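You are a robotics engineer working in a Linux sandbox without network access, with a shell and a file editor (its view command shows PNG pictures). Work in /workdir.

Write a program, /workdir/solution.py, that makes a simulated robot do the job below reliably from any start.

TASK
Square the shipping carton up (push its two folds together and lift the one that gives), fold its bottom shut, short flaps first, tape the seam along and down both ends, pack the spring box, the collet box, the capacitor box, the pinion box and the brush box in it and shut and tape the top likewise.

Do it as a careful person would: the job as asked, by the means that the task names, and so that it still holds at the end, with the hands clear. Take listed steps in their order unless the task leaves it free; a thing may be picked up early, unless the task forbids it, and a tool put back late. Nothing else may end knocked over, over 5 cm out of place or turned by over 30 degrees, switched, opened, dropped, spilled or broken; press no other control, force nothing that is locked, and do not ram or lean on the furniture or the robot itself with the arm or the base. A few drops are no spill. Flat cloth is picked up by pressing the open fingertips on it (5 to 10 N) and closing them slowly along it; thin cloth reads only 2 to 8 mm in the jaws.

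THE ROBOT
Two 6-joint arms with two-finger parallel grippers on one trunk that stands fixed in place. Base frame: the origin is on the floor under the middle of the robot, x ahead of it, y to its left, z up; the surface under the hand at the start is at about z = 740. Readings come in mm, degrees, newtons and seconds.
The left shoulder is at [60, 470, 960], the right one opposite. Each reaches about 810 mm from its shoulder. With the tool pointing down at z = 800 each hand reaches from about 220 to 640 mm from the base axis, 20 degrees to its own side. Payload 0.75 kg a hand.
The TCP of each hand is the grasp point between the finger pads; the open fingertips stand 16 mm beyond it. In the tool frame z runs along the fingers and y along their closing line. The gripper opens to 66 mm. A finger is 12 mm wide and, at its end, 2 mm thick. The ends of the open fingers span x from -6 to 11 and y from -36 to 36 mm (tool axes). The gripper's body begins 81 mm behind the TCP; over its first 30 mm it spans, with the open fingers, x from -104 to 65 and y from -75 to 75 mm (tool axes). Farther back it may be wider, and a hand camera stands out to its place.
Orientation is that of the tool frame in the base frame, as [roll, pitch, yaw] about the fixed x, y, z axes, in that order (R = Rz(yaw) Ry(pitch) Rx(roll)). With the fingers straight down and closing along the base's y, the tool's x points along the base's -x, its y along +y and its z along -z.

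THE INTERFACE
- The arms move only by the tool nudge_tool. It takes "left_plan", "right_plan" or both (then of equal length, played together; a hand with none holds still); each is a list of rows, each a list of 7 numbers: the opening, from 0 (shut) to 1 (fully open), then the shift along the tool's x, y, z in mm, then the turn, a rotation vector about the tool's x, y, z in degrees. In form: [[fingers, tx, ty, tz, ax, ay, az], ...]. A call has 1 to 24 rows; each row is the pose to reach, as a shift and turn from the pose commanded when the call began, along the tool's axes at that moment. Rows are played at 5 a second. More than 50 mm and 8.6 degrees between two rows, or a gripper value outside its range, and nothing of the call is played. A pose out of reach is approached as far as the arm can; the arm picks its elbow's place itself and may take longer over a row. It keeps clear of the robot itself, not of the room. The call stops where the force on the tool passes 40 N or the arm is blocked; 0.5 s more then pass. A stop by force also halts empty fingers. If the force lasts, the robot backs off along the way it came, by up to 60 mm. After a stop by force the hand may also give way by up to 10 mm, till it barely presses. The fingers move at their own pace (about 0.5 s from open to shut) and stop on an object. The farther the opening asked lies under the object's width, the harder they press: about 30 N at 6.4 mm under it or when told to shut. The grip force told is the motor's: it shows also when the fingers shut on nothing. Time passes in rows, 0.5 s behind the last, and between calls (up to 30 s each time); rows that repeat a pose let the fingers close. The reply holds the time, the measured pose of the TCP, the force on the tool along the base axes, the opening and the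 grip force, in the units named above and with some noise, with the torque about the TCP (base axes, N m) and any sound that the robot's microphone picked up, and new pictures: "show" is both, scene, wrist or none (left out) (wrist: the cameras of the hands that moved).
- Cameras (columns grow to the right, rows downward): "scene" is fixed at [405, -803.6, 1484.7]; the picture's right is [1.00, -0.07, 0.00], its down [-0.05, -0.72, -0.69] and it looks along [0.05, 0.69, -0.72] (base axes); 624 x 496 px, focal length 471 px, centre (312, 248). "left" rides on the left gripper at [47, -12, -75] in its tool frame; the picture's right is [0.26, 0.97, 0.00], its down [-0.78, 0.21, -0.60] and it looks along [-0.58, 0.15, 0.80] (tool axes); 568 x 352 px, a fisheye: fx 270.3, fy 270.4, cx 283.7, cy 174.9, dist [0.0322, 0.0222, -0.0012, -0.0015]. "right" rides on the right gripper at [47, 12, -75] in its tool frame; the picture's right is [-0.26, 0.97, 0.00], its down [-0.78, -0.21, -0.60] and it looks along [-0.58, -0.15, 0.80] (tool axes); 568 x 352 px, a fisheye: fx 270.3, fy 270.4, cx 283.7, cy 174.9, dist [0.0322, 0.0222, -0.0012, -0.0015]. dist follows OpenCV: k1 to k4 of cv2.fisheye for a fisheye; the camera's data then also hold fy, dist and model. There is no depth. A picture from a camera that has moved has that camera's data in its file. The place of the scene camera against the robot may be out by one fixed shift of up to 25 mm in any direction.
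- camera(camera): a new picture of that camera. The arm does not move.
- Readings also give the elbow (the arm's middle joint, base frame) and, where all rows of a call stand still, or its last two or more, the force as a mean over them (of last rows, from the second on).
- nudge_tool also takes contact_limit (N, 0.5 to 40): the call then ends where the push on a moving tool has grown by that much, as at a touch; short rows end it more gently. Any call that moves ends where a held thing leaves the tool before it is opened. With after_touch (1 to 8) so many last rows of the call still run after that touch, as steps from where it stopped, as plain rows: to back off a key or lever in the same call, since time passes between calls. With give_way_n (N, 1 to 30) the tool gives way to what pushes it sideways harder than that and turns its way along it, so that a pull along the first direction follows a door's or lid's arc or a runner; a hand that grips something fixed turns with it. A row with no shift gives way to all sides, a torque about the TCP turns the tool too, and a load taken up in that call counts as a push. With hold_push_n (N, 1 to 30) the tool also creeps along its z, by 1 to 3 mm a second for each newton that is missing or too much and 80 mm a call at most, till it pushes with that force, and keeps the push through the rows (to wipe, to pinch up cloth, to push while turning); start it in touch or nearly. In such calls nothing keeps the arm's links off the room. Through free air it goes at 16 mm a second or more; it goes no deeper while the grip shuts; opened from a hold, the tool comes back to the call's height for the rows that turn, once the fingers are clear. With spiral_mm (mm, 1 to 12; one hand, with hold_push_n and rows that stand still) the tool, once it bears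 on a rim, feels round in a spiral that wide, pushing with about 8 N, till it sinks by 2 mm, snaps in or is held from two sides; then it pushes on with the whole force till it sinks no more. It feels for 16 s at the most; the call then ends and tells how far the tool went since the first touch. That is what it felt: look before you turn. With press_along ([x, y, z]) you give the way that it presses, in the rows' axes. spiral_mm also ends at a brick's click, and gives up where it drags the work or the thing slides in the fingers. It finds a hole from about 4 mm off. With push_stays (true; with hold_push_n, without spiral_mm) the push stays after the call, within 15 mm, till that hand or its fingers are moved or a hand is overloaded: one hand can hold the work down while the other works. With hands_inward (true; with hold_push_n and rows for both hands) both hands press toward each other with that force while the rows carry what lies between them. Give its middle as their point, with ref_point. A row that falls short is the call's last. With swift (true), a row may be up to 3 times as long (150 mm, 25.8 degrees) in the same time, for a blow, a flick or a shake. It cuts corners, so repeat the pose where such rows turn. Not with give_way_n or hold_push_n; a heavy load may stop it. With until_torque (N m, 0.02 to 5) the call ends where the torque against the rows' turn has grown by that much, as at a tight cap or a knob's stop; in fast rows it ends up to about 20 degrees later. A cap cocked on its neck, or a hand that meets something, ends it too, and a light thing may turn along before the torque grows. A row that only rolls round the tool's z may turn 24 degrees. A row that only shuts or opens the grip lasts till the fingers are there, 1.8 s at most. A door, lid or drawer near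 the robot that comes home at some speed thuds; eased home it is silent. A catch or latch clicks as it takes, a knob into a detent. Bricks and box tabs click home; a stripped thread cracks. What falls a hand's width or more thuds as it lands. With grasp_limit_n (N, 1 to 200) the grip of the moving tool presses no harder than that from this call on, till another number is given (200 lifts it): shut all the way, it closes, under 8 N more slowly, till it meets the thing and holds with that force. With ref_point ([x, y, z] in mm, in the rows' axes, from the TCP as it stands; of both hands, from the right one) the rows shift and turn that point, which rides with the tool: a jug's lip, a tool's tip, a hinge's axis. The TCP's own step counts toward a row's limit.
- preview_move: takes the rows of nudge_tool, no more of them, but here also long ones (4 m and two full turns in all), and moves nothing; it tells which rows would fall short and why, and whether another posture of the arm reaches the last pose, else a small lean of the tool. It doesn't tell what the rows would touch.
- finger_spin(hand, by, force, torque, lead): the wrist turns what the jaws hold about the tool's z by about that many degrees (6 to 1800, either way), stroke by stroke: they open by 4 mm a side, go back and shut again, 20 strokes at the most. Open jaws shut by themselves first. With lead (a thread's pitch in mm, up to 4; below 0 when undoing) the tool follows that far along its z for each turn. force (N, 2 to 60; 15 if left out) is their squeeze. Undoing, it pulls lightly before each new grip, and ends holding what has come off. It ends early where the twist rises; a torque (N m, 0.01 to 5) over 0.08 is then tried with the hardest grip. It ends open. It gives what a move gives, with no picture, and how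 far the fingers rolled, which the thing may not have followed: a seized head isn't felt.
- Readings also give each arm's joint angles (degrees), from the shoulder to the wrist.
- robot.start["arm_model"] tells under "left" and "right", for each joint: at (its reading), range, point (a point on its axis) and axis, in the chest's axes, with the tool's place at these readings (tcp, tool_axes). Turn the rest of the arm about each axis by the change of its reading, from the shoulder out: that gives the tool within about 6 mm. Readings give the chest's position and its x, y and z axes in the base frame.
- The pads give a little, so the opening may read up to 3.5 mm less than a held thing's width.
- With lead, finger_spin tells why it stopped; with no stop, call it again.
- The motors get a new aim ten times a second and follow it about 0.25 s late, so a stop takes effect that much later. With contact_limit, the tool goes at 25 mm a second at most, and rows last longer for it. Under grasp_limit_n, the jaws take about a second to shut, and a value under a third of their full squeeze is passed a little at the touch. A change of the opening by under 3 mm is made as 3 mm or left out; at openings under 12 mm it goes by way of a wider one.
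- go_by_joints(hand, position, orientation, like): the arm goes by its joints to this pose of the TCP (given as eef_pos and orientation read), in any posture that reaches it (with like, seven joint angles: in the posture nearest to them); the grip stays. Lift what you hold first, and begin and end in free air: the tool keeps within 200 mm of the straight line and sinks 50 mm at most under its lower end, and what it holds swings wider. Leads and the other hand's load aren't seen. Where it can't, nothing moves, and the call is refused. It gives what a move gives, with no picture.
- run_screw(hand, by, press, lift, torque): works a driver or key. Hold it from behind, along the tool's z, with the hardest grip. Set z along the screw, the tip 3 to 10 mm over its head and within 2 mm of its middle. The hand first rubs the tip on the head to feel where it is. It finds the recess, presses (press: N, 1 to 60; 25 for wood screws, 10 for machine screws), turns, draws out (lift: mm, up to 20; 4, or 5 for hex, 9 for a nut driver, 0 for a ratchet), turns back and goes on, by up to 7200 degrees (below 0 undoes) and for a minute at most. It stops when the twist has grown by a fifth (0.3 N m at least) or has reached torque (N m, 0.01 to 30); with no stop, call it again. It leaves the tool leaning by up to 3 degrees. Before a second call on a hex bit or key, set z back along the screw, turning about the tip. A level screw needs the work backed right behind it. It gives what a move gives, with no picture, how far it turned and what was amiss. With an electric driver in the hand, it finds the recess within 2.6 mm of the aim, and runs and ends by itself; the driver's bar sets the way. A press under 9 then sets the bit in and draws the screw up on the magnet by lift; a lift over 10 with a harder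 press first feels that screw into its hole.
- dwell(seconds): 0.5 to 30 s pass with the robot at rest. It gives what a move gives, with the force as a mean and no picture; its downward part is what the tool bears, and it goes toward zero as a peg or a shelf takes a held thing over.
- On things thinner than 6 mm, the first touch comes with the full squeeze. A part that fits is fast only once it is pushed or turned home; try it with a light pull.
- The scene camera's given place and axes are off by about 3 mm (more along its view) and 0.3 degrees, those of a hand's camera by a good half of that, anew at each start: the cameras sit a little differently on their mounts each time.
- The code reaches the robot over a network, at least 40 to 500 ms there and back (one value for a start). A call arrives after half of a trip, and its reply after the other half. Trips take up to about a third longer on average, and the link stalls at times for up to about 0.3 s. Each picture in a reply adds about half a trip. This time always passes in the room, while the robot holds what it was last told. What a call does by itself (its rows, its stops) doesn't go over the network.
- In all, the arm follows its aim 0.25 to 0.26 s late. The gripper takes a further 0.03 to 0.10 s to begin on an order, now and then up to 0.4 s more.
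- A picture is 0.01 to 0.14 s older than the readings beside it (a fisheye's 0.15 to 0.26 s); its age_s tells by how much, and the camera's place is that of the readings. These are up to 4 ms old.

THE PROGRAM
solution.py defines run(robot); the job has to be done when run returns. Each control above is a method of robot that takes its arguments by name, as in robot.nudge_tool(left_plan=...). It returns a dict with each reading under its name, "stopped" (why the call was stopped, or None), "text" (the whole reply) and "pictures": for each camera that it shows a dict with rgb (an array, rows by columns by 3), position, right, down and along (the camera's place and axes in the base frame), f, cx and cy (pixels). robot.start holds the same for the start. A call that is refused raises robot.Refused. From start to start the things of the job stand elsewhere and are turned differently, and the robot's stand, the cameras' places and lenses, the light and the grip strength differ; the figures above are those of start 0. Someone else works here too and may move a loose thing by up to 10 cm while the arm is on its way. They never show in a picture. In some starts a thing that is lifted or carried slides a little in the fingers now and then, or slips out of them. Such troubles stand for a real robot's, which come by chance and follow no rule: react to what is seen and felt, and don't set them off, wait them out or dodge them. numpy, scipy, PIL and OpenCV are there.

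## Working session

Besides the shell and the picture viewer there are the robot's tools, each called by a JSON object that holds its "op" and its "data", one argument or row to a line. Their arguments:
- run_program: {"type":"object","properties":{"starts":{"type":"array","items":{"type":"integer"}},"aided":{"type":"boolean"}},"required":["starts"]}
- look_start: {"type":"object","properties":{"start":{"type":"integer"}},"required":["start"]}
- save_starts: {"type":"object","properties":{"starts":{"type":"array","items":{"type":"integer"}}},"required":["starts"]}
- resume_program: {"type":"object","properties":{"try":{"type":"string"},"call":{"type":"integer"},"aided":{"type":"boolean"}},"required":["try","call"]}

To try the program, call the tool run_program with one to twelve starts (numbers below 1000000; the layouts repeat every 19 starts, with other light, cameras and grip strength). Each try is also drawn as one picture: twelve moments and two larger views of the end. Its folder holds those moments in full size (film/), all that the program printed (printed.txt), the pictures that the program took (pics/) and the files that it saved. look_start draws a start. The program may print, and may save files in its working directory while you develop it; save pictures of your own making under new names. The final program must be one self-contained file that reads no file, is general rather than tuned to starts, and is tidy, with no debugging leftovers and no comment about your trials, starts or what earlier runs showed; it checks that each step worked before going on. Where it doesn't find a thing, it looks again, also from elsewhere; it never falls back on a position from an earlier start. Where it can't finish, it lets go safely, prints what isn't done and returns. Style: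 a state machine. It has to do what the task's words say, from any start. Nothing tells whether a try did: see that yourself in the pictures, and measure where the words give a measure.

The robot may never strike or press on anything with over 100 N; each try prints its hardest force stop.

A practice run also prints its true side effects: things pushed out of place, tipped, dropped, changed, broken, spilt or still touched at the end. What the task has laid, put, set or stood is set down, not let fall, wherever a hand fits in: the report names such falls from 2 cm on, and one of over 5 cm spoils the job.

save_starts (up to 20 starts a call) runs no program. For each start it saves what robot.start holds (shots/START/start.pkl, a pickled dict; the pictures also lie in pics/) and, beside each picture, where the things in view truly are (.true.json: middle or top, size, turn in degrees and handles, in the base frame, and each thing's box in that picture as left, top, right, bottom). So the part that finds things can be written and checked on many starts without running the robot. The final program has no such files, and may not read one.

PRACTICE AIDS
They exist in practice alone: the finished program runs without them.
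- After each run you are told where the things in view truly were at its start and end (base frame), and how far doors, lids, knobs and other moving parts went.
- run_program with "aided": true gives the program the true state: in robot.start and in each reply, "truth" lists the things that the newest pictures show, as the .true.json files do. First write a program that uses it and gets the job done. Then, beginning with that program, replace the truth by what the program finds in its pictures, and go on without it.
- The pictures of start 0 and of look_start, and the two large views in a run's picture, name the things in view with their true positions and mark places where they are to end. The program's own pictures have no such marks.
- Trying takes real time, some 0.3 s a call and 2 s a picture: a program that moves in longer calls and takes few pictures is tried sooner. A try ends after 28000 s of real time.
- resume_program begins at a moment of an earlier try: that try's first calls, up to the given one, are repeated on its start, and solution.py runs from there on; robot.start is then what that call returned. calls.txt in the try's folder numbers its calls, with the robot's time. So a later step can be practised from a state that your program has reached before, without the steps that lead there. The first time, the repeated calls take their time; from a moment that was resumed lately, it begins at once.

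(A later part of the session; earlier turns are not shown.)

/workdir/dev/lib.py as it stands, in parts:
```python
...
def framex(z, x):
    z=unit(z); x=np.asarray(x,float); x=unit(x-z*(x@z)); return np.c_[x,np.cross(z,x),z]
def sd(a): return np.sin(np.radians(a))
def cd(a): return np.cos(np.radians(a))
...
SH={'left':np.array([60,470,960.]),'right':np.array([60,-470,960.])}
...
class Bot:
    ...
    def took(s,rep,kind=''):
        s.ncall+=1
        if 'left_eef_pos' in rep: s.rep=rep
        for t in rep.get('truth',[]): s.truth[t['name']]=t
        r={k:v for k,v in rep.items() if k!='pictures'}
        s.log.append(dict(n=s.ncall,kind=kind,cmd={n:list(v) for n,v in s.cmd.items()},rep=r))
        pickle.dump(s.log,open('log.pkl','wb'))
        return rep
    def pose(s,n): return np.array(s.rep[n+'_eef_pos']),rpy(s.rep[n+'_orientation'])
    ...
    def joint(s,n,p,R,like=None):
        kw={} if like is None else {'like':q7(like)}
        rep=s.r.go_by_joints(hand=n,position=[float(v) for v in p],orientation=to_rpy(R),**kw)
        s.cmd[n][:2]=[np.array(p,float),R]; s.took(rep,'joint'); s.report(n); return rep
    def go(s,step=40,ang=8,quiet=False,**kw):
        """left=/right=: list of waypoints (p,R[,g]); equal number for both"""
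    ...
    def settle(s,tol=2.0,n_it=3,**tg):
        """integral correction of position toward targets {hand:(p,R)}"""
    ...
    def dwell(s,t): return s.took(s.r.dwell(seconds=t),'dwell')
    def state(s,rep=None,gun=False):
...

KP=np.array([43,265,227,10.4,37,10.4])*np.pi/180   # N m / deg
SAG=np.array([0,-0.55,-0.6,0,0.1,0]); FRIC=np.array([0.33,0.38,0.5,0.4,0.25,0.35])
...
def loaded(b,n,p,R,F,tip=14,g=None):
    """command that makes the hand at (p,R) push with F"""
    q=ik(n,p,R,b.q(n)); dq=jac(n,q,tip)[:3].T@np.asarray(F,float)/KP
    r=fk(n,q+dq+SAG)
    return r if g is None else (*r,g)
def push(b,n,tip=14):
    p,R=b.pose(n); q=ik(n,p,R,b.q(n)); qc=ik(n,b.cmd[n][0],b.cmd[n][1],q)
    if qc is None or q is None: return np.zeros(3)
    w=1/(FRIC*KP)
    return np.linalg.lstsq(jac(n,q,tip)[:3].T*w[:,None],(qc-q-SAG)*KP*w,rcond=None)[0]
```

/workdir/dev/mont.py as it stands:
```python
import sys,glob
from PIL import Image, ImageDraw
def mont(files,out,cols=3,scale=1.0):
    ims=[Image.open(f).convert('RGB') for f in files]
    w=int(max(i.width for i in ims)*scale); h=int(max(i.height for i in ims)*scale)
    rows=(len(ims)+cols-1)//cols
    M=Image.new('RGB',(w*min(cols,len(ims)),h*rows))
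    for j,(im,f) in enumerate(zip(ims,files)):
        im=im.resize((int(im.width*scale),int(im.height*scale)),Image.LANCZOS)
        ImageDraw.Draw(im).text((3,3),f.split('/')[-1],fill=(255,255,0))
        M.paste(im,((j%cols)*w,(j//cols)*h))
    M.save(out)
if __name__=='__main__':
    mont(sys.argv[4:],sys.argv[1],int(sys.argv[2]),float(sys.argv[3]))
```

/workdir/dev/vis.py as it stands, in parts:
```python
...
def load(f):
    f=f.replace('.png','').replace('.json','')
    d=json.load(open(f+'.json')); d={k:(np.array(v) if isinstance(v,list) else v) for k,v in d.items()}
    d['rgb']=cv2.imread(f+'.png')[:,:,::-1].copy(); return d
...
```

{"op": "run_program", "data": {
  "starts": [0]
}}

```text
start 0: the program ran to its end; ended at 19 s after 20 calls; force stops 2, the hardest at 45 N; side effects: none; picture: runs/010_start0/film.png
truly, at the start (base frame, mm): shipping carton middle [422.0, -254.0, 742.0], turned -56.0 degrees; spring box middle [583.0, 19.0, 753.0], turned 175.0 degrees; shipping carton inside top [387.0, -278.0, 818.0], turned -56.0 degrees; collet box middle [509.0, 152.0, 755.0], turned 123.0 degrees; capacitor box middle [377.0, 64.0, 756.0], turned 170.0 degrees; pinion box middle [358.0, 172.0, 758.0], turned -117.0 degrees; brush box middle [491.0, -15.0, 752.0], turned 129.0 degrees; shipping carton left bottom flap middle [334.0, -271.0, 748.0], turned to 0.0 degrees (shut 90.0, open 0.0); shipping carton front bottom flap middle [350.0, -302.0, 742.0], turned to 0.0 degrees (shut 90.0, open 0.0); shipping carton left wall middle [402.0, -225.0, 748.0], turned to 2.0 degrees (shut 90.0, open 0.0); shipping carton left top flap middle [471.0, -179.0, 748.0], turned to 0.0 degrees (shut 90.0, open 0.0); shipping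 carton front top flap middle [494.0, -206.0, 742.0], turned to 0.0 degrees (shut 90.0, open 0.0); shipping carton back bottom flap middle [433.0, -427.0, 751.0], turned to 0.0 degrees (shut 90.0, open 0.0); shipping carton back wall middle [505.0, -379.0, 751.0], turned to 178.0 degrees (shut 90.0, open 0.0); shipping carton right bottom flap middle [456.0, -454.0, 744.0], turned to -0.0 degrees (shut 90.0, open 0.0); shipping carton right wall middle [524.0, -408.0, 744.0], turned to 2.0 degrees (shut 90.0, open 0.0)
truly, at the end (base frame, mm): shipping carton middle [409.0, -245.0, 742.0], turned -53.0 degrees; spring box middle [583.0, 19.0, 753.0], turned 175.0 degrees; shipping carton inside top [375.0, -270.0, 818.0], turned -53.0 degrees; collet box middle [509.0, 152.0, 755.0], turned 123.0 degrees; capacitor box middle [377.0, 64.0, 756.0], turned 170.0 degrees; pinion box middle [358.0, 172.0, 758.0], turned -117.0 degrees; brush box middle [491.0, -15.0, 752.0], turned 129.0 degrees; red tape gun middle [619.0, -609.0, 769.0], turned 3.0 degrees; shipping carton right bottom flap middle [454.0, -442.0, 744.0], turned to -0.0 degrees (shut 90.0, open 0.0); shipping carton right wall middle [520.0, -393.0, 744.0], turned to 2.0 degrees (shut 90.0, open 0.0); shipping carton back wall middle [499.0, -365.0, 751.0], turned to 178.0 degrees (shut 90.0, open 0.0); shipping carton back bottom flap middle [430.0, -417.0, 751.0], turned to 0.0 degrees (shut 90.0, open 0.0); shipping carton right top flap middle [586.0, -344.0, 744.0], turned to -0.0 degrees (shut 90.0, open 0.0); shipping carton back top flap middle [568.0, -313.0, 751.0], turned to 0.0 degrees (shut 90.0, open 0.0); shipping carton front bottom flap middle [340.0, -297.0, 742.0], turned to 0.0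 degrees (shut 90.0, open 0.0); shipping carton front top flap middle [478.0, -193.0, 742.0], turned to 0.0 degrees (shut 90.0, open 0.0)
truly, parts that move: shipping carton left bottom flap turns from 90 (shut) to 0 (open) degrees: 0 at the start, 0 to 0 on the way, 0 at the end; shipping carton front bottom flap turns from 90 (shut) to 0 (open) degrees: 0 at the start, 0 to 0 on the way, 0 at the end; shipping carton left wall turns from 90 (shut) to 0 (open) degrees: 2 at the start, 2 to 2 on the way, 2 at the end; shipping carton left top flap turns from 90 (shut) to 0 (open) degrees: 0 at the start, 0 to 0 on the way, 0 at the end; shipping carton front top flap turns from 90 (shut) to 0 (open) degrees: 0 at the start, 0 to 0 on the way, 0 at the end; shipping carton back bottom flap turns from 90 (shut) to 0 (open) degrees: 0 at the start, 0 to 0 on the way, 0 at the end; shipping carton back wall turns from 90 (shut) to 0 (open) degrees: 178 at the start, 178 to 178 on the way, 178 at the end; shipping carton right bottom flap turns from 90 (shut) to 0 (open) degrees: -0 at the start, -0 to -0 on the way, -0 at the end
d): the force on the tool passed its limit at 40 N (the readings are from after the stop); the commanded pose is now the measured one stops so far: 1, the hardest at 40 N stopped in row 1 (right hand): the force on the tool passed its limit at 40 N (the readings are from after the stop); the commanded pose is now the measured one
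#8 t=8.4 r at [ 582.5 -537.   770.2] d=[ -7.5   3.  -21.8] r=[0.3 2.  0.2] F=[10.  -0.9 -4.4] op=0.0  stops so far: 1, the hardest at 40 N
#9 t=9.7 r at [ 587.5 -537.8  755.9] d=[0. 0. 0.] r=[0. 0. 0.] F=[-2.4  0.2  2.7] op=0.0 stopped in row 2 (right hand): the force on the tool passed its limit at 45 N (the readings are from after the stop); the commanded pose is now the measured one stops so far: 2, the hardest at 45 N stopped in row 2 (right hand): the force on the tool passed its limit at 45 N (the readings are from after the stop); the commanded pose is now the measured one
#10 t=10.6 r at [ 587.6 -537.4  755.9] d=[ 0.1 -9.6  0. ] r=[-0.2  0.  -0.6] F=[ 7.9 -3.2  3.1] op=0.0  stops so far: 2, the hardest at 45 N
#11 t=11.4 r at [ 587.6 -536.9  755.8] d=[  0.1 -19.1  -0.1] r=[-0.5 -0.1 -1.4] F=[ 9.8 -5.3  3.7] op=0.0  stops so far: 2, the hardest at 45 N
#12 t=12.3 r at [ 588.  -532.9  756. ] d=[  0.5 -25.1   0.1] r=[-0.8 -0.2 -1.7] F=[11.  -6.9 -0.6] op=0.0  stops so far: 2, the hardest at 45 N
#13 t=13.1 r at [ 588.5 -524.7  756. ] d=[  1.  -26.9   0.1] r=[-0.9 -0.4 -1.9] F=[12.  -8.3  3.3] op=0.0  stops so far: 2, the hardest at 45 N
#14 t=14.0 r at [ 588.6 -513.3  756.1] d=[  1.1 -25.5   0.2] r=[-0.9 -0.5 -1.8] F=[ 9.  -5.4  2.9] op=0.0  stops so far: 2, the hardest at 45 N
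#15 t=14.8 r at [ 589.3 -496.9  756. ] d=[  1.8 -19.1   0.1] r=[-0.7 -0.4 -1.2] F=[ 6.1 -4.9  2.9] op=0.0  stops so far: 2, the hardest at 45 N
#16 t=15.7 r at [ 589.6 -484.9  756.2] d=[  2.1 -17.1   0.3] r=[-0.7 -0.4 -1.2] F=[ 3.8 -3.   4.2] op=0.0  stops so far: 2, the hardest at 45 N
#17 t=16.6 r at [ 589.8 -473.3  756. ] d=[  2.3 -15.5   0.1] r=[-0.7 -0.4 -1. ] F=[ 1.2 -3.   3.4] op=0.0  stops so far: 2, the hardest at 45 N
#18 t=17.4 r at [ 589.8 -463.9  756.1] d=[  2.3 -16.1   0.2] r=[-0.7 -0.4 -1. ] F=[ 0.  -2.6  2.5] op=0.0  stops so far: 2, the hardest at 45 N
#19 t=18.3 r at [ 589.5 -451.6  756. ] d=[  2.  -13.8   0.1] r=[-0.7 -0.4 -0.8] F=[ 4.  -2.3  3.7] op=0.0  stops so far: 2, the hardest at 45 N
#20 t=19.3 r at [ 578.6 -543.5  787.8] d=[-11.4  -3.5 -24.2] r=[ 0.4  2.5 -0.8] F=[ 1.8 -0.9 -5. ] op=0.0  stops so far: 2, the hardest at 45 N
```

```bash
cd /workdir && head -6 runs/010_start0/printed.txt | cut -c1-150
```

```text
#1 t=1.7 r at [ 582.9 -540.7  852.4] d=[-7.1 -0.7 -9.6] r=[ 0.1  1.6 -0.4] F=[-14.7   1.5   0.6] op=66.0  
#3 t=3.8 r at [ 585.7 -538.3  755.7] d=[-4.3  1.7 -1.3] r=[0.1 0.8 0.1] F=[-9.8  2.3  9.4] op=0.0  
#4 t=4.7 r at [ 585.9 -538.3  755.4] d=[-4.1  1.7  3.4] r=[0.1 0.8 0.1] F=[-13.8   1.   14.3] op=0.0  
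#5 t=5.5 r at [ 586.1 -538.3  754.9] d=[-3.9  1.7  7.9] r=[0.1 0.8 0.1] F=[-18.5   2.1  21.7] op=0.0  
#6 t=6.4 r at [ 586.3 -538.4  754.6] d=[-3.7  1.6 12.6] r=[0.1 0.8 0.1] F=[-23.9   3.7  26.1] op=0.0  
#7 t=7.4 r at [ 586.8 -537.2  756.1] d=[0. 0. 0.] r=[0. 0. 0.] F=[-1.4  0.7  0.4] op=0.2 stopped in row 1 (right hand): the force on the tool passed i
```

```bash
cd /workdir && sed -i 's/KP=np.array(\[43,265,227,10.4,37,10.4\])/KP=np.array([85,265,227,48,70,25])/' dev/lib.py && cat > solution.py <<'EOF'
import sys; sys.path.insert(0,'/workdir/dev')
from lib import *
def run(robot):
    b=Bot(robot)
    c=b.truth['shipping carton']; C=np.array(c['centre']); C[2]=740; X=np.array([cd(c['yaw']),sd(c['yaw']),0]); Y=np.cross(Z,X)
    P=lambda x,y,z: C+x*X+y*Y+z*Z
    RL=framex(-Z*cd(20)+X*sd(20),-Y)
    RR=framex(-Z*cd(40)-X*sd(40),-Y)
    op=22
    tl=lambda p: p-16*RL[:,2]
    tr=lambda p: p-16*RR[:,2]+op/2*RR[:,1]*np.sign(RR[2,1])
    b.joint('left',tl(P(-130,0,120)),RL); b.joint('right',tr(P(280,0,120)),RR)
    b.go(left=(tl(P(-125,0,40)),RL,0.),right=(tr(P(275,0,40)),RR,op/66),quiet=True)
    b.settle(tol=1,n_it=4,left=(tl(P(-120,0,3)),RL),right=(tr(P(270,0,3)),RR))
    pl=tl(P(-113,0,2)); pr=tr(P(256,0,2))
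    def seq(L,**kw):
        b.go(left=[loaded(b,'left',pl,RL,F*X-3*Z) for F,a in L],right=[loaded(b,'right',pr+150*(Z*sd(a)+X*(cd(a)-1)),RR,-F*X) for F,a in L],step=15,show='scene',quiet=True); b.state(b.rep)
        a=L[-1][1]
        print('   F',L[-1],push(b,'left'),push(b,'right'),b.pose('left')[0]-pl,b.pose('right')[0]-pr-150*(Z*sd(a)+X*(cd(a)-1)),b.rep['stopped'])
    seq([(10,0),(10,0),(10,12)])
    seq([(24,12),(24,12),(24,12),(14,16),(8,22)])
    for a in (35,50,70,90):
        seq([(3,a-7),(2 if a<60 else 0,a)])
    for a in (90,110,130,150):
        seq([(0,a)])
        seq([(0,a-40)])
        b.dwell(3); b.state()
EOF
```

```text
(no output)
```

{"op": "run_program", "data": {
  "starts": [18],
  "aided": true
}}

```text
start 18: the program ran to its end; ended at 61 s after 29 calls; force stops 0; side effects: none; picture: runs/011_start18/film.png
truly, at the start (base frame, mm): shipping carton middle [463.0, -45.0, 742.0], turned -90.0 degrees; spring box middle [440.0, 269.0, 753.0], turned -82.0 degrees; shipping carton inside top [421.0, -45.0, 818.0], turned -90.0 degrees; collet box middle [370.0, 283.0, 755.0], turned -106.0 degrees; capacitor box middle [462.0, 148.0, 756.0], turned -169.0 degrees; pinion box middle [515.0, 281.0, 758.0], turned -7.0 degrees; brush box middle [593.0, 277.0, 752.0], turned 98.0 degrees; shipping carton front bottom flap middle [377.0, -44.0, 742.0], turned to 0.0 degrees (shut 90.0, open 0.0); shipping carton back bottom flap middle [376.0, -194.0, 751.0], turned to 0.0 degrees (shut 90.0, open 0.0); shipping carton left bottom flap middle [381.0, -9.0, 748.0], turned to 0.0 degrees (shut 90.0, open 0.0); shipping carton right bottom flap middle [380.0, -229.0, 744.0], turned to -0.0 degrees (shut 90.0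, open 0.0); shipping carton left wall middle [463.0, -10.0, 748.0], turned to 2.0 degrees (shut 90.0, open 0.0); shipping carton back wall middle [462.0, -195.0, 751.0], turned to 178.0 degrees (shut 90.0, open 0.0); shipping carton right wall middle [462.0, -230.0, 744.0], turned to 2.0 degrees (shut 90.0, open 0.0); shipping carton front top flap middle [550.0, -45.0, 742.0], turned to 0.0 degrees (shut 90.0, open 0.0); shipping carton left top flap middle [546.0, -10.0, 748.0], turned to 0.0 degrees (shut 90.0, open 0.0)
truly, at the end (base frame, mm): shipping carton middle [472.0, -47.0, 742.0], turned -86.0 degrees; spring box middle [440.0, 269.0, 753.0], turned -82.0 degrees; shipping carton inside top [430.0, -50.0, 819.0], turned -86.0 degrees; collet box middle [370.0, 283.0, 755.0], turned -106.0 degrees; capacitor box middle [462.0, 148.0, 756.0], turned -169.0 degrees; pinion box middle [515.0, 281.0, 758.0], turned -7.0 degrees; brush box middle [593.0, 277.0, 752.0], turned 98.0 degrees; shipping carton left wall middle [470.0, -12.0, 748.0], turned to 2.0 degrees (shut 90.0, open 0.0); shipping carton left bottom flap middle [387.0, -17.0, 748.0], turned to 0.2 degrees (shut 90.0, open 0.0); shipping carton left top flap middle [552.0, -6.0, 748.0], turned to 0.2 degrees (shut 90.0, open 0.0); shipping carton front bottom flap middle [386.0, -53.0, 742.0], turned to -0.1 degrees (shut 90.0, open 0.0); shipping carton front top flap middle [558.0, -41.0, 742.0], turned to 0.0 degrees (shut 90.0, open 0.0); shipping carton back wall middle [482.0, -196.0, 751.0], turned to 178.0 degrees (shut 90.0, open 0.0); shipping carton back bottom flap middle [396.0, -202.0, 751.0], turned to 0.4 degrees (shut 90.0, open 0.0); shipping carton back top flap middle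 [568.0, -191.0, 751.0], turned to 0.2 degrees (shut 90.0, open 0.0); shipping carton right wall middle [485.0, -232.0, 744.0], turned to 2.0 degrees (shut 90.0, open 0.0)
truly, parts that move: shipping carton front bottom flap turns from 90 (shut) to 0 (open) degrees: 0 at the start, -0.2 to 0 on the way, -0.1 at the end; shipping carton back bottom flap turns from 90 (shut) to 0 (open) degrees: 0 at the start, 0 to 0.4 on the way, 0.4 at the end; shipping carton left bottom flap turns from 90 (shut) to 0 (open) degrees: 0 at the start, 0 to 0.2 on the way, 0.2 at the end; shipping carton right bottom flap turns from 90 (shut) to 0 (open) degrees: -0 at the start, -0.6 to -0 on the way, -0 at the end; shipping carton left wall turns from 90 (shut) to 0 (open) degrees: 2 at the start, 2 to 2 on the way, 2 at the end; shipping carton back wall turns from 90 (shut) to 0 (open) degrees: 178 at the start, 178 to 178 on the way, 178 at the end; shipping carton right wall turns from 90 (shut) to 0 (open) degrees: 2 at the start, 2 to 2 on the way, 2 at the end; shipping carton front top flap turns from 90 (shut) to 0 (open) degrees: 0 at the start, 0 to 0 on the way, 0 at the end
he measured one stops so far: 1 stopped in row 4 (right hand): the arm was blocked (hand on something outside); the commanded pose is now the measured one
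#12 C[472.0, -47.0, 753.0] yaw-86.0 tilt2 LW=2 LBF=0 LTF=0 FBF=-0 FTF=0 RW=2 BW=178 RBF=-1 BTF=0 
   F (0, 70) [ 0.9 -1.1 -5.2] [ 0.6  0.6 -3.5] [-0.5 -2.   1. ] [ 30.3 -77.4 -11.1] stopped in row 4 (right hand): the arm was blocked (hand on something outside); the commanded pose is now the measured one
#13 C[472.0, -47.0, 742.0] yaw-86.0 tilt0 LW=2 LBF=0 LTF=0 FBF=-0 FTF=0 BW=178 BBF=0 RW=2 BTF=0 
   F (0, 90) [ 1.9 -0.6 -3.6] [ 0.2  1.6 -5.5] [-2.  -3.4  0.7] [-1.7 -3.1  4.5] None
#14 C[472.0, -47.0, 742.0] yaw-86.0 tilt0 LW=2 LBF=0 LTF=0 FBF=-0 FTF=0 BW=178 BBF=0 RW=2 BTF=0 
   F (0, 90) [ 1.3 -0.2 -2.9] [ 0.1  1.4 -4.8] [-1.8 -3.1  0.7] [-1.3 -2.9  4.7] None
#15 C[472.0, -47.0, 742.0] yaw-86.0 tilt0 LW=2 LBF=0 LTF=0 RW=2 BW=178 FBF=-0 FTF=0 RBF=-0 BBF=0 
   F (0, 50) [ 1.3 -0.5 -2.7] [-0.6 -0.8  0.1] [-1.1 -2.6  0.8] [2.5 1.7 0.8] None
#17 C[472.0, -47.0, 742.0] yaw-86.0 tilt0 LW=2 LBF=0 LTF=0 RW=2 BW=178 FBF=-0 FTF=0 RBF=-0 BBF=0 
#18 C[472.0, -47.0, 742.0] yaw-86.0 tilt0 LW=2 LBF=0 LTF=0 FBF=-0 FTF=0 BW=178 BBF=0 BTF=0 RW=2 
   F (0, 110) [ 1.9 -1.4 -3.5] [ 1.   2.3 -3.7] [-0.3 -2.4  1.4] [-0.4 -3.3  3.9] None
#19 C[472.0, -47.0, 742.0] yaw-86.0 tilt0 LW=2 LBF=0 LTF=0 FBF=-0 FTF=0 BW=178 RW=2 BBF=0 RBF=-0 
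   F (0, 70) [ 1.3 -0.7 -3. ] [-0.9 -1.3  1.8] [-0.2 -2.4  1.5] [ 1.5  1.7 -1.1] None
#21 C[472.0, -47.0, 742.0] yaw-86.0 tilt0 LW=2 LBF=0 LTF=0 FBF=-0 FTF=0 BW=178 RW=2 BBF=0 RBF=-0 
#22 C[472.0, -47.0, 742.0] yaw-86.0 tilt0 LW=2 LBF=0 LTF=0 FBF=-0 FTF=0 BW=178 BBF=0 BTF=0 RW=2 
   F (0, 130) [ 1.3 -1.  -3.7] [-0.3  0.8 -3.9] [ 0.4 -2.   1.9] [-0.3 -3.2  3.9] None
#23 C[472.0, -47.0, 742.0] yaw-86.0 tilt0 LW=2 LBF=0 LTF=0 FBF=-0 FTF=0 BW=178 BBF=0 RW=2 BTF=0 
   F (0, 90) [ 1.4 -1.1 -3.8] [-2.1 -2.1  1.8] [ 0.5 -2.   2. ] [ 0.8  0.8 -2.9] None
#25 C[472.0, -47.0, 742.0] yaw-86.0 tilt0 LW=2 LBF=0 LTF=0 FBF=-0 FTF=0 BW=178 BBF=0 RW=2 BTF=0 
#26 C[472.0, -47.0, 742.0] yaw-86.0 tilt0 LW=2 LBF=0 LTF=0 FBF=-0 FTF=0 BW=178 BBF=0 BTF=0 RW=2 
   F (0, 150) [ 1.6 -1.4 -4.1] [-0.7  0.5 -2.3] [ 0.8 -1.8  2.2] [ 0.9 -3.4  3.7] None
#27 C[472.0, -47.0, 742.0] yaw-86.0 tilt0 LW=2 LBF=0 LTF=0 FBF=-0 FTF=0 BW=178 BBF=0 BTF=0 RW=2 
   F (0, 110) [ 1.1 -1.  -3.8] [-3.3 -4.7  3.9] [ 0.9 -1.8  2.3] [-0.2  3.4 -4.1] None
#29 C[472.0, -47.0, 742.0] yaw-86.0 tilt0 LW=2 LBF=0 LTF=0 FBF=-0 FTF=0 BW=178 BBF=0 BTF=0 RW=2
```

```bash
cd /workdir && sed -n 3,16p runs/011_start18/printed.txt | cut -c1-200; python3 -c "
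import sys; sys.path.insert(0,'dev')
from lib import *
lg=pickle.load(open('runs/011_start18/log.pkl','rb'))
for e in lg[7:10]:
    print(e['n'],[ (np.array(e['rep'][n+'_eef_pos'])-e['cmd'][n][0], e['rep'][n+'_force']) for n in SH])
"
```

```text
   settled left [ 2.1 -5.3 -0.2] # 7
   settled right [6.4 0.8 4.5] # 7
#8 C[463.0, -46.0, 747.0] yaw-91.0 tilt3 LW=2 RTF=-0 LBF=0 BW=178 LTF=0 BTF=0 FBF=0 FTF=0 BBF=0 
   F (10, 12) [  2.2 -11.1  -4.3] [-0.4 12.2  0.4] [-1.1 -3.5  0.9] [ 3.2 -6.4 -6.3] None
#9 C[464.0, -46.0, 754.0] yaw-91.0 tilt7 LW=2 RTF=-0 LBF=0 BW=178 LTF=0 BTF=0 FBF=0 FTF=0 BBF=0 
   F (8, 22) [-0.1 -6.7 -3.5] [ 0.7 13.2 -2.4] [-0.8 -3.7  0.8] [  4.3 -11.7  -6.1] None
#10 C[464.0, -45.0, 762.0] yaw-90.0 tilt11 LW=2 LBF=0 LTF=0 BW=178 BTF=0 FBF=0 FTF=0 BBF=0 
   F (2, 35) [ 0.2 -1.  -3.4] [ 1.4 12.3 -1. ] [-0.9 -3.7  0.8] [  4.9 -23.5 -10.7] None
#11 C[467.0, -43.0, 771.0] yaw-89.0 tilt16 LW=2 LBF=0 LTF=0 BW=178 BTF=0 FBF=0 FTF=0 BBF=0 
   F (2, 50) [ 0.6 -1.6 -3.5] [ 1.3 19.8 -5.5] [-0.8 -3.   0.8] [ 16.8 -41.   -8.1] None
#12 t=19.6 l at [462.5  71.5 758. ] d=[0. 0. 0.] r=[0. 0. 0.] F=[ 2.9 -2.2 -0.2] op=0.0 stopped in row 4 (right hand): the arm was blocked (hand on something outside); the commanded pose is now the me
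#12 t=19.6 r at [ 493.3 -281.6  891.2] d=[0. 0. 0.] r=[0. 0. 0.] F=[2.7 0.7 3.3] op=21.9 stopped in row 4 (right hand): the arm was blocked (hand on something outside); the commanded pose is now the m
#12 C[472.0, -47.0, 753.0] yaw-86.0 tilt2 LW=2 LBF=0 LTF=0 FBF=-0 FTF=0 RW=2 BW=178 RBF=-1 BTF=0 
   F (0, 70) [ 0.9 -1.1 -5.2] [ 0.6  0.6 -3.5] [-0.5 -2.   1. ] [ 30.3 -77.4 -11.1] stopped in row 4 (right hand): the arm was blocked (hand on something outside); the commanded pose is now the measur
8 [(array([ 12.6,  23.8, -10.3]), [6.9, 3.8, 7.8]), (array([  6.2, -29.7, -16.1]), [5.5, -11.2, -5.9])]
9 [(array([ 9.7, 18.5, -8.8]), [6.0, 3.3, 7.4]), (array([  6.1, -30.5, -15.5]), [4.6, -11.0, -5.2])]
10 [(array([ 0.2,  2.8, -4.3]), [-0.3, 1.0, 6.3]), (array([  2.2, -28.9, -18.2]), [-2.5, -11.2, -4.2])]
```

```bash
cd /workdir && cat >> dev/lib.py <<'EOF'

def rel(b,**kw):
    """rows given as base-frame shifts from the present command: hand=[(g,dp),...]"""
    plan={}
    for n in SH:
        if n in kw:
            R=b.cmd[n][1]; plan[n+'_plan']=[[float(v) for v in (g,*(R.T@np.asarray(d,float)),0,0,0)] for g,d in kw.pop(n)]
    rep=b.r.nudge_tool(**plan,**kw); b.took(rep,'rel')
    return rep
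def notes(rep): return ' | '.join(l for l in rep['text'].split('\n') if not l.startswith(('left_','right_','chest','clock')) and 'joints allow' not in l)
def touch(b,hands,drop=12):
    """lower until the tips rest on the table; returns"""
    b.go(quiet=True,step=4,**{n:(b.cmd[n][0]-drop*Z,None) for n in hands})
EOF
cat > solution.py <<'EOF'
import sys; sys.path.insert(0,'/workdir/dev')
from lib import *
def run(robot):
    b=Bot(robot)
    for tL,tR,hl,hr in ((20,20,4,7),(0,0,3,5),(40,40,4,10)):
        c=b.truth['shipping carton']; C=np.array(c['centre']); C[2]=740; X=np.array([cd(c['yaw']),sd(c['yaw']),0]); Y=np.cross(Z,X)
        P=lambda x,y,z: C+x*X+y*Y+z*Z
        RL=framex(-Z*cd(tL)+X*sd(tL),-Y)
        RR=framex(-Z*cd(tR)-X*sd(tR),-Y)
        tl=lambda p: p-16*RL[:,2]
        tr=lambda p: p-16*RR[:,2]
        b.joint('left',tl(P(-130,0,90)),RL); b.joint('right',tr(P(280,0,90)),RR)
        b.go(left=(tl(P(-125,0,40)),RL,0.),right=(tr(P(275,0,40)),RR,0.),quiet=True)
        b.settle(tol=1,n_it=3,left=(tl(P(-122,0,25)),RL),right=(tr(P(272,0,25)),RR))
        b.go(quiet=True,step=5,left=(b.cmd['left'][0]-(25-hl)*Z,None),right=(b.cmd['right'][0]-(25-hr)*Z,None))
        b.settle(tol=1,n_it=2,left=(tl(P(-122,0,hl)),RL),right=(tr(P(272,0,hr)),RR))
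        print('CONFIG',tL,tR,hl,hr)
        for F,dz in ((8,0),(12,0),(12,20),(16,0),(20,0),(25,0),(30,0)):
            rep=rel(b,left=[(0,(0,0,0))]*8,right=[(0,(0,0,dz*min(1,k/4))) for k in range(1,9)],hold_push_n=F,hands_inward=True,show='scene')
            b.state(rep); print('  ',F,b.pose('left')[0]-tl(P(-110,0,0)),b.pose('right')[0]-tr(P(260,0,0)),rep['left_force'],rep['right_force'],notes(rep))
            if rep['stopped'] or b.truth['shipping carton left wall']['now']>5: break
        for n in SH: b.cmd[n][:2]=b.pose(n)
        b.joint('right',b.pose('right')[0]+X*30+Z*30,RR); b.joint('left',b.pose('left')[0]-X*20+Z*50,RL); b.state()
EOF
```

```text
(no output)
```

{"op": "run_program", "data": {
  "starts": [18],
  "aided": true
}}

```text
start 18: the program ran to its end; ended at 79 s after 53 calls; force stops 1, the hardest at 40 N; side effects: none; picture: runs/012_start18/film.png
truly, at the start (base frame, mm): shipping carton middle [463.0, -45.0, 742.0], turned -90.0 degrees; spring box middle [440.0, 269.0, 753.0], turned -82.0 degrees; shipping carton inside top [421.0, -45.0, 818.0], turned -90.0 degrees; collet box middle [370.0, 283.0, 755.0], turned -106.0 degrees; capacitor box middle [462.0, 148.0, 756.0], turned -169.0 degrees; pinion box middle [515.0, 281.0, 758.0], turned -7.0 degrees; brush box middle [593.0, 277.0, 752.0], turned 98.0 degrees; shipping carton front bottom flap middle [377.0, -44.0, 742.0], turned to 0.0 degrees (shut 90.0, open 0.0); shipping carton back bottom flap middle [376.0, -194.0, 751.0], turned to 0.0 degrees (shut 90.0, open 0.0); shipping carton left bottom flap middle [381.0, -9.0, 748.0], turned to 0.0 degrees (shut 90.0, open 0.0); shipping carton right bottom flap middle [380.0, -229.0, 744.0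], turned to -0.0 degrees (shut 90.0, open 0.0); shipping carton left wall middle [463.0, -10.0, 748.0], turned to 2.0 degrees (shut 90.0, open 0.0); shipping carton back wall middle [462.0, -195.0, 751.0], turned to 178.0 degrees (shut 90.0, open 0.0); shipping carton right wall middle [462.0, -230.0, 744.0], turned to 2.0 degrees (shut 90.0, open 0.0); shipping carton front top flap middle [550.0, -45.0, 742.0], turned to 0.0 degrees (shut 90.0, open 0.0); shipping carton left top flap middle [546.0, -10.0, 748.0], turned to 0.0 degrees (shut 90.0, open 0.0)
truly, at the end (base frame, mm): shipping carton middle [442.0, -94.0, 742.0], turned -84.0 degrees; spring box middle [440.0, 269.0, 753.0], turned -82.0 degrees; shipping carton inside top [400.0, -99.0, 818.0], turned -84.0 degrees; collet box middle [370.0, 283.0, 755.0], turned -106.0 degrees; capacitor box middle [487.0, 54.0, 756.0], turned -167.0 degrees; pinion box middle [515.0, 281.0, 758.0], turned -7.0 degrees; brush box middle [593.0, 277.0, 752.0], turned 98.0 degrees; shipping carton left wall middle [439.0, -60.0, 748.0], turned to 2.0 degrees (shut 90.0, open 0.0); shipping carton right wall middle [462.0, -279.0, 744.0], turned to 2.0 degrees (shut 90.0, open 0.0); shipping carton left top flap middle [521.0, -51.0, 748.0], turned to -0.0 degrees (shut 90.0, open 0.0); shipping carton back wall middle [458.0, -243.0, 751.0], turned to 178.0 degrees (shut 90.0, open 0.0); shipping carton front top flap middle [528.0, -85.0, 742.0], turned to 0.3 degrees (shut 90.0, open 0.0); shipping carton back top flap middle [544.0, -234.0, 752.0], turned to -0.9 degrees (shut 90.0, open 0.0); shipping carton right bottom flap middle [380.0, -287.0, 744.0], turned to 0.0 degrees (shut 90.0, open 0.0); shipping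 carton left bottom flap middle [357.0, -68.0, 748.0], turned to 0.0 degrees (shut 90.0, open 0.0); shipping carton back bottom flap middle [372.0, -253.0, 751.0], turned to 0.1 degrees (shut 90.0, open 0.0)
truly, parts that move: shipping carton front bottom flap turns from 90 (shut) to 0 (open) degrees: 0 at the start, 0 to 0.1 on the way, 0.1 at the end; shipping carton back bottom flap turns from 90 (shut) to 0 (open) degrees: 0 at the start, 0 to 0.1 on the way, 0.1 at the end; shipping carton left bottom flap turns from 90 (shut) to 0 (open) degrees: 0 at the start, 0 to 0 on the way, 0 at the end; shipping carton right bottom flap turns from 90 (shut) to 0 (open) degrees: -0 at the start, -0 to -0 on the way, 0 at the end; shipping carton left wall turns from 90 (shut) to 0 (open) degrees: 2 at the start, 2 to 2 on the way, 2 at the end; shipping carton back wall turns from 90 (shut) to 0 (open) degrees: 178 at the start, 178 to 178 on the way, 178 at the end; shipping carton right wall turns from 90 (shut) to 0 (open) degrees: 2 at the start, 2 to 2 on the way, 2 at the end; shipping carton front top flap turns from 90 (shut) to 0 (open) degrees: 0 at the start, 0 to 0.4 on the way, 0.3 at the end
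left [ 1.1 -0.7 -0.1] # 40
   settled right [-2.1  0.9 -0.6] # 40
   settled left [ 4.4 -5.1  9.8] # 43
   settled right [1.3 0.8 0. ] # 43
CONFIG 40 40 4 10
#44 C[465.0, -81.0, 742.0] yaw-88.0 tilt0 LW=2 LTF=-0 RTF=0 BW=178 LBF=0 FTF=0 BTF=0 BBF=0 
   8 [12.4 -1.3 13.4] [4.2 1.7 9.7] [-10.8, 12.9, 24.7] [0.7, -1.4, 1.6] stops so far: 1, the hardest at 40 N
#45 C[463.0, -58.0, 742.0] yaw-87.0 tilt0 LW=2 LTF=-0 FTF=0 LBF=0 RTF=0 BW=178 FBF=0 BTF=0 BBF=0 
   12 [ 20.7 -20.7  13.6] [ 4.7 24.7  9.1] [-9.1, 13.8, 22.3] [0.9, -3.6, 3.7] stops so far: 1, the hardest at 40 N
#46 C[464.0, -68.0, 742.0] yaw-88.0 tilt0 LW=2 LTF=-0 BW=178 FTF=0 RBF=-0 LBF=0 BTF=0 BBF=0 FBF=0 
   12 [ 23.4 -46.5  13.7] [-1.1 55.  20.1] [-7.7, 12.9, 19.1] [2.5, -2.3, -1.6] stops so far: 1, the hardest at 40 N
#47 C[465.0, -90.0, 742.0] yaw-88.0 tilt0 LW=2 RW=2 BW=178 LTF=-0 RTF=0 FTF=0 BTF=0 RBF=0 BBF=0 
   16 [ 28.2 -82.   13.6] [ 4.6 76.3 20.9] [-10.5, 18.4, 15.6] [-8.7, -9.2, 5.6] stops so far: 1, the hardest at 40 N
#48 C[466.0, -90.0, 742.0] yaw-88.0 tilt0 LW=2 RW=2 BW=178 LTF=-0 FTF=0 BTF=-3 RBF=0 BBF=0 LBF=0 
   20 [  34.4 -104.6   14.4] [13.3 88.9 21.7] [-9.7, 18.0, 14.0] [-12.8, -17.2, 14.1] left hand out of reach, approached as far as the arm can: row 7 (row 7: joint 2 at its end (1 is at the shoulder); short by 0.0 mm and 0.0 degrees) | stops so far: 1, the hardest at 40 N
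#49 C[466.0, -89.0, 742.0] yaw-88.0 tilt0 LW=2 BW=178 RW=2 LTF=-0 FTF=0 BTF=-4 RBF=0 BBF=0 LBF=0 
   25 [  34.5 -105.1   14.6] [15.9 91.3 21.7] [-9.6, 17.9, 13.7] [-11.2, -17.9, 14.5] left hand out of reach, approached as far as the arm can: row 1 (row 1: joint 2 at its end (1 is at the shoulder); short by 0.0 mm and 0.0 degrees) | stops so far: 1, the hardest at 40 N
#50 C[466.0, -88.0, 742.0] yaw-87.0 tilt0 LW=2 BW=178 RW=2 LTF=-0 FTF=0 BTF=-5 RBF=0 LBF=0 BBF=0 
   30 [  34.3 -105.1   14.6] [17.9 94.5 22.1] [-1.6, 10.7, 11.3] [-9.8, -18.8, 17.7] left hand out of reach, approached as far as the arm can: row 1 (row 1: joint 2 at its end (1 is at the shoulder); short by 0.0 mm and 0.0 degrees) | stops so far: 1, the hardest at 40 N
#51 t=77.1 r at [ 483.1 -288.1  786.6] d=[-10.2  -1.5 -17.8] r=[-0.6  2.7 -0.6] F=[-1.4  0.4 -4.3] op=0.0  stops so far: 1, the hardest at 40 N
#52 t=78.3 l at [474.8 -54.5 788.6] d=[ -4.7   4.3 -28.5] r=[1.8 1.6 0.3] F=[ 14.4 -13.6  -5.7] op=0.0  stops so far: 1, the hardest at 40 N
#53 C[442.0, -94.0, 742.0] yaw-84.0 tilt0 LW=2 RW=2 LTF=-0 BW=178 FTF=0 BTF=-1 RBF=0 LBF=0 BBF=0
```

```bash
cd /workdir && grep -v ' t=' $(ls -d runs/* | tail -1)/printed.txt | sed 's/ [LRBF][BT]F=-\?0//g' | cut -c1-330 | head -40
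```

```text
   settled left [ 0.9 -0.9 -0.2] # 6
   settled right [-1.   0.3 -1.4] # 6
   settled left [-0.2 -0.6 -1.4] # 9
   settled right [-0.5  0.6 -0.5] # 9
CONFIG 20 20 4 7
#10 C[464.0, -39.0, 742.0] yaw-90.0 tilt0 LW=2 RW=2 BW=178 
   8 [3.2 6.1 2.7] [0.8 4.9 6.2] [-14.0, 17.2, 11.4] [-8.8, -5.0, 3.6] 
#11 C[469.0, -42.0, 742.0] yaw-91.0 tilt0 LW=2 RW=2 BW=178 
   12 [8.7 3.7 2.5] [4.1 2.9 5.9] [-18.7, 25.1, 16.0] [-10.9, -12.0, 7.3] 
#12 C[468.0, -42.0, 744.0] yaw-91.0 tilt1 LW=2 RW=2 BW=178 
   12 [8.9 3.5 2.5] [ 1.6  2.4 13. ] [5.5, -4.3, 1.8] [-2.1, -1.1, 0.3] stops so far: 1, the hardest at 40 N | stopped in row 8 (left hand): the force on the tool passed its limit at 40 N (the readings are from after the stop); the commanded pose is now the measured one
#15 C[468.0, -43.0, 742.0] yaw-91.0 tilt0 LW=2 RW=2 BW=178 
   settled left [-0.2 -0.9 -0.4] # 21
   settled right [ 0.2  0.1 -0.5] # 21
   settled left [ 0.4 -1.7 -1.3] # 24
   settled right [2.4 1.3 0.2] # 24
CONFIG 0 0 3 5
#25 C[471.0, -42.0, 742.0] yaw-92.0 tilt0 LW=2 RW=2 BW=178 
   8 [6.2 4.3 2.1] [ 0.  -1.2  3.4] [-16.9, 20.9, 6.9] [-10.9, -9.9, 6.1] stops so far: 1, the hardest at 40 N
#26 C[477.0, -43.0, 742.0] yaw-92.0 tilt0 LW=2 RW=2 BW=178 
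   12 [13.8  2.8  1.9] [ 3.3 -2.4  3.4] [-19.6, 26.7, 9.2] [-11.9, -17.0, 7.7] stops so far: 1, the hardest at 40 N
#27 C[482.0, -45.0, 743.0] yaw-93.0 tilt1 LW=2 RW=2 BW=178 
   12 [20.4  0.8  2.3] [ 2.9 -4.5  9.6] [-15.0, 26.5, 8.0] [-4.0, -16.4, -3.9] left hand out of reach, approached as far as the arm can: row 8 (row 8: joint 2 at its end (1 is at the shoulder); short by 0.0 mm and 0.0 degrees) | stops so far: 1, the hardest at 40 N
#28 C[483.0, -45.0, 744.0] yaw-93.0 tilt1 LW=2 RW=2 BW=178 
   16 [21.1  1.1  2.1] [ 4.1 -4.  10.8] [-14.3, 26.8, 8.4] [-7.4, -18.3, -2.9] left hand out of reach, approached as far as the arm can: row 1 (row 1: joint 2 at its end (1 is at the shoulder); short by 0.0 mm and 0.0 degrees) | stops so far: 1, the hardest at 40 N
#29 C[484.0, -45.0, 744.0] yaw-93.0 tilt1 LW=2 RW=2 BW=178 
   20 [21.6  1.7  2.1] [ 6.4 -3.5 12.7] [-11.9, 22.6, 8.1] [-8.5, -19.0, 0.1] left hand out of reach, approached as far as the arm can: row 1 (row 1: joint 2 at its end (1 is at the shoulder); short by 0.0 mm and 0.0 degrees) | stops so far: 1, the hardest at 40 N
#30 C[486.0, -44.0, 745.0] yaw-93.0 tilt2 LW=2 RW=2 BW=178 
   25 [22.9  2.8  2.5] [10.  -2.5 15.2] [-12.7, 24.9, 9.1] [-11.0, -22.5, 1.2] left hand out of reach, approached as far as the arm can: row 1 (row 1: joint 2 at its end (1 is at the shoulder); short by 0.0 mm and 0.0 degrees) | stops so far: 1, the hardest at 40 N
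#31 C[488.0, -42.0, 746.0] yaw-92.0 tilt2 LW=2 RW=2 BW=178 
   30 [23.9  4.1  2.2] [12.9 -1.4 16.8] [-6.9, 21.1, 7.8] [-11.7, -23.8, 2.6] left hand out of reach, approached as far as the arm can: row 1 (row 1: joint 2 at its end (1 is at the shoulder); short by 0.0 mm and 0.0 degrees) | stops so far: 1, the hardest at 40 N
#34 C[465.0, -81.0, 742.0] yaw-88.0 tilt0 RW=2 LW=2 BW=178 
   settled left [ 1.1 -0.7 -0.1] # 40
   settled right [-2.1  0.9 -0.6] # 40
   settled left [ 4.4 -5.1  9.8] # 43
   settled right [1.3 0.8 0. ] # 43
CONFIG 40 40 4 10
#44 C[465.0, -81.0, 742.0] yaw-88.0 tilt0 LW=2 BW=178 
   8 [12.4 -1.3 13.4] [4.2 1.7 9.7] [-10.8, 12.9, 24.7] [0.7, -1.4, 1.6] stops so far: 1, the hardest at 40 N
#45 C[463.0, -58.0, 742.0] yaw-87.0 tilt0 LW=2 BW=178 
```

```bash
cd /workdir && cat > solution.py <<'EOF'
import sys; sys.path.insert(0,'/workdir/dev')
from lib import *
def run(robot):
    b=Bot(robot,('008_start18',14))
    C=np.array([463,-45,740.]); X=np.array([0,-1.,0]); Y=np.cross(Z,X)
    P=lambda x,y,z: C+x*X+y*Y+z*Z
    RL=framex(-Z*cd(20)+X*sd(20),-Y)
    RR=framex(-Z*cd(35)-X*sd(35),-Y)
    op=22
    tl=lambda p: p-16*RL[:,2]
    tr=lambda p: p-16*RR[:,2]+op/2*RR[:,1]*np.sign(RR[2,1])
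    pl=tl(P(-113,0,2)); pr=tr(P(256,0,2))
    def seq(L,**kw):
        b.go(left=[loaded(b,'left',pl,RL,F*X-3*Z) for F,a in L],right=[loaded(b,'right',pr+150*(Z*sd(a)+X*(cd(a)-1)),RR,-F*X) for F,a in L],step=15,show='scene',quiet=True); b.state(b.rep)
        a=L[-1][1]
        print('   F',L[-1],b.rep['left_force'],b.rep['right_force'],b.pose('left')[0]-pl,b.pose('right')[0]-pr-150*(Z*sd(a)+X*(cd(a)-1)),b.rep['stopped'])
    seq([(26,12)]*10+[(20,14),(16,16),(14,18)])
    seq([(10,22)])
    for a in (35,50,70,90):
        seq([(5,a-7),(4 if a<60 else 0,a)])
    for a in (90,110,130):
        seq([(0,a)])
        seq([(0,a-40)])
        b.dwell(3); b.state()
EOF
```

```text
(no output)
```

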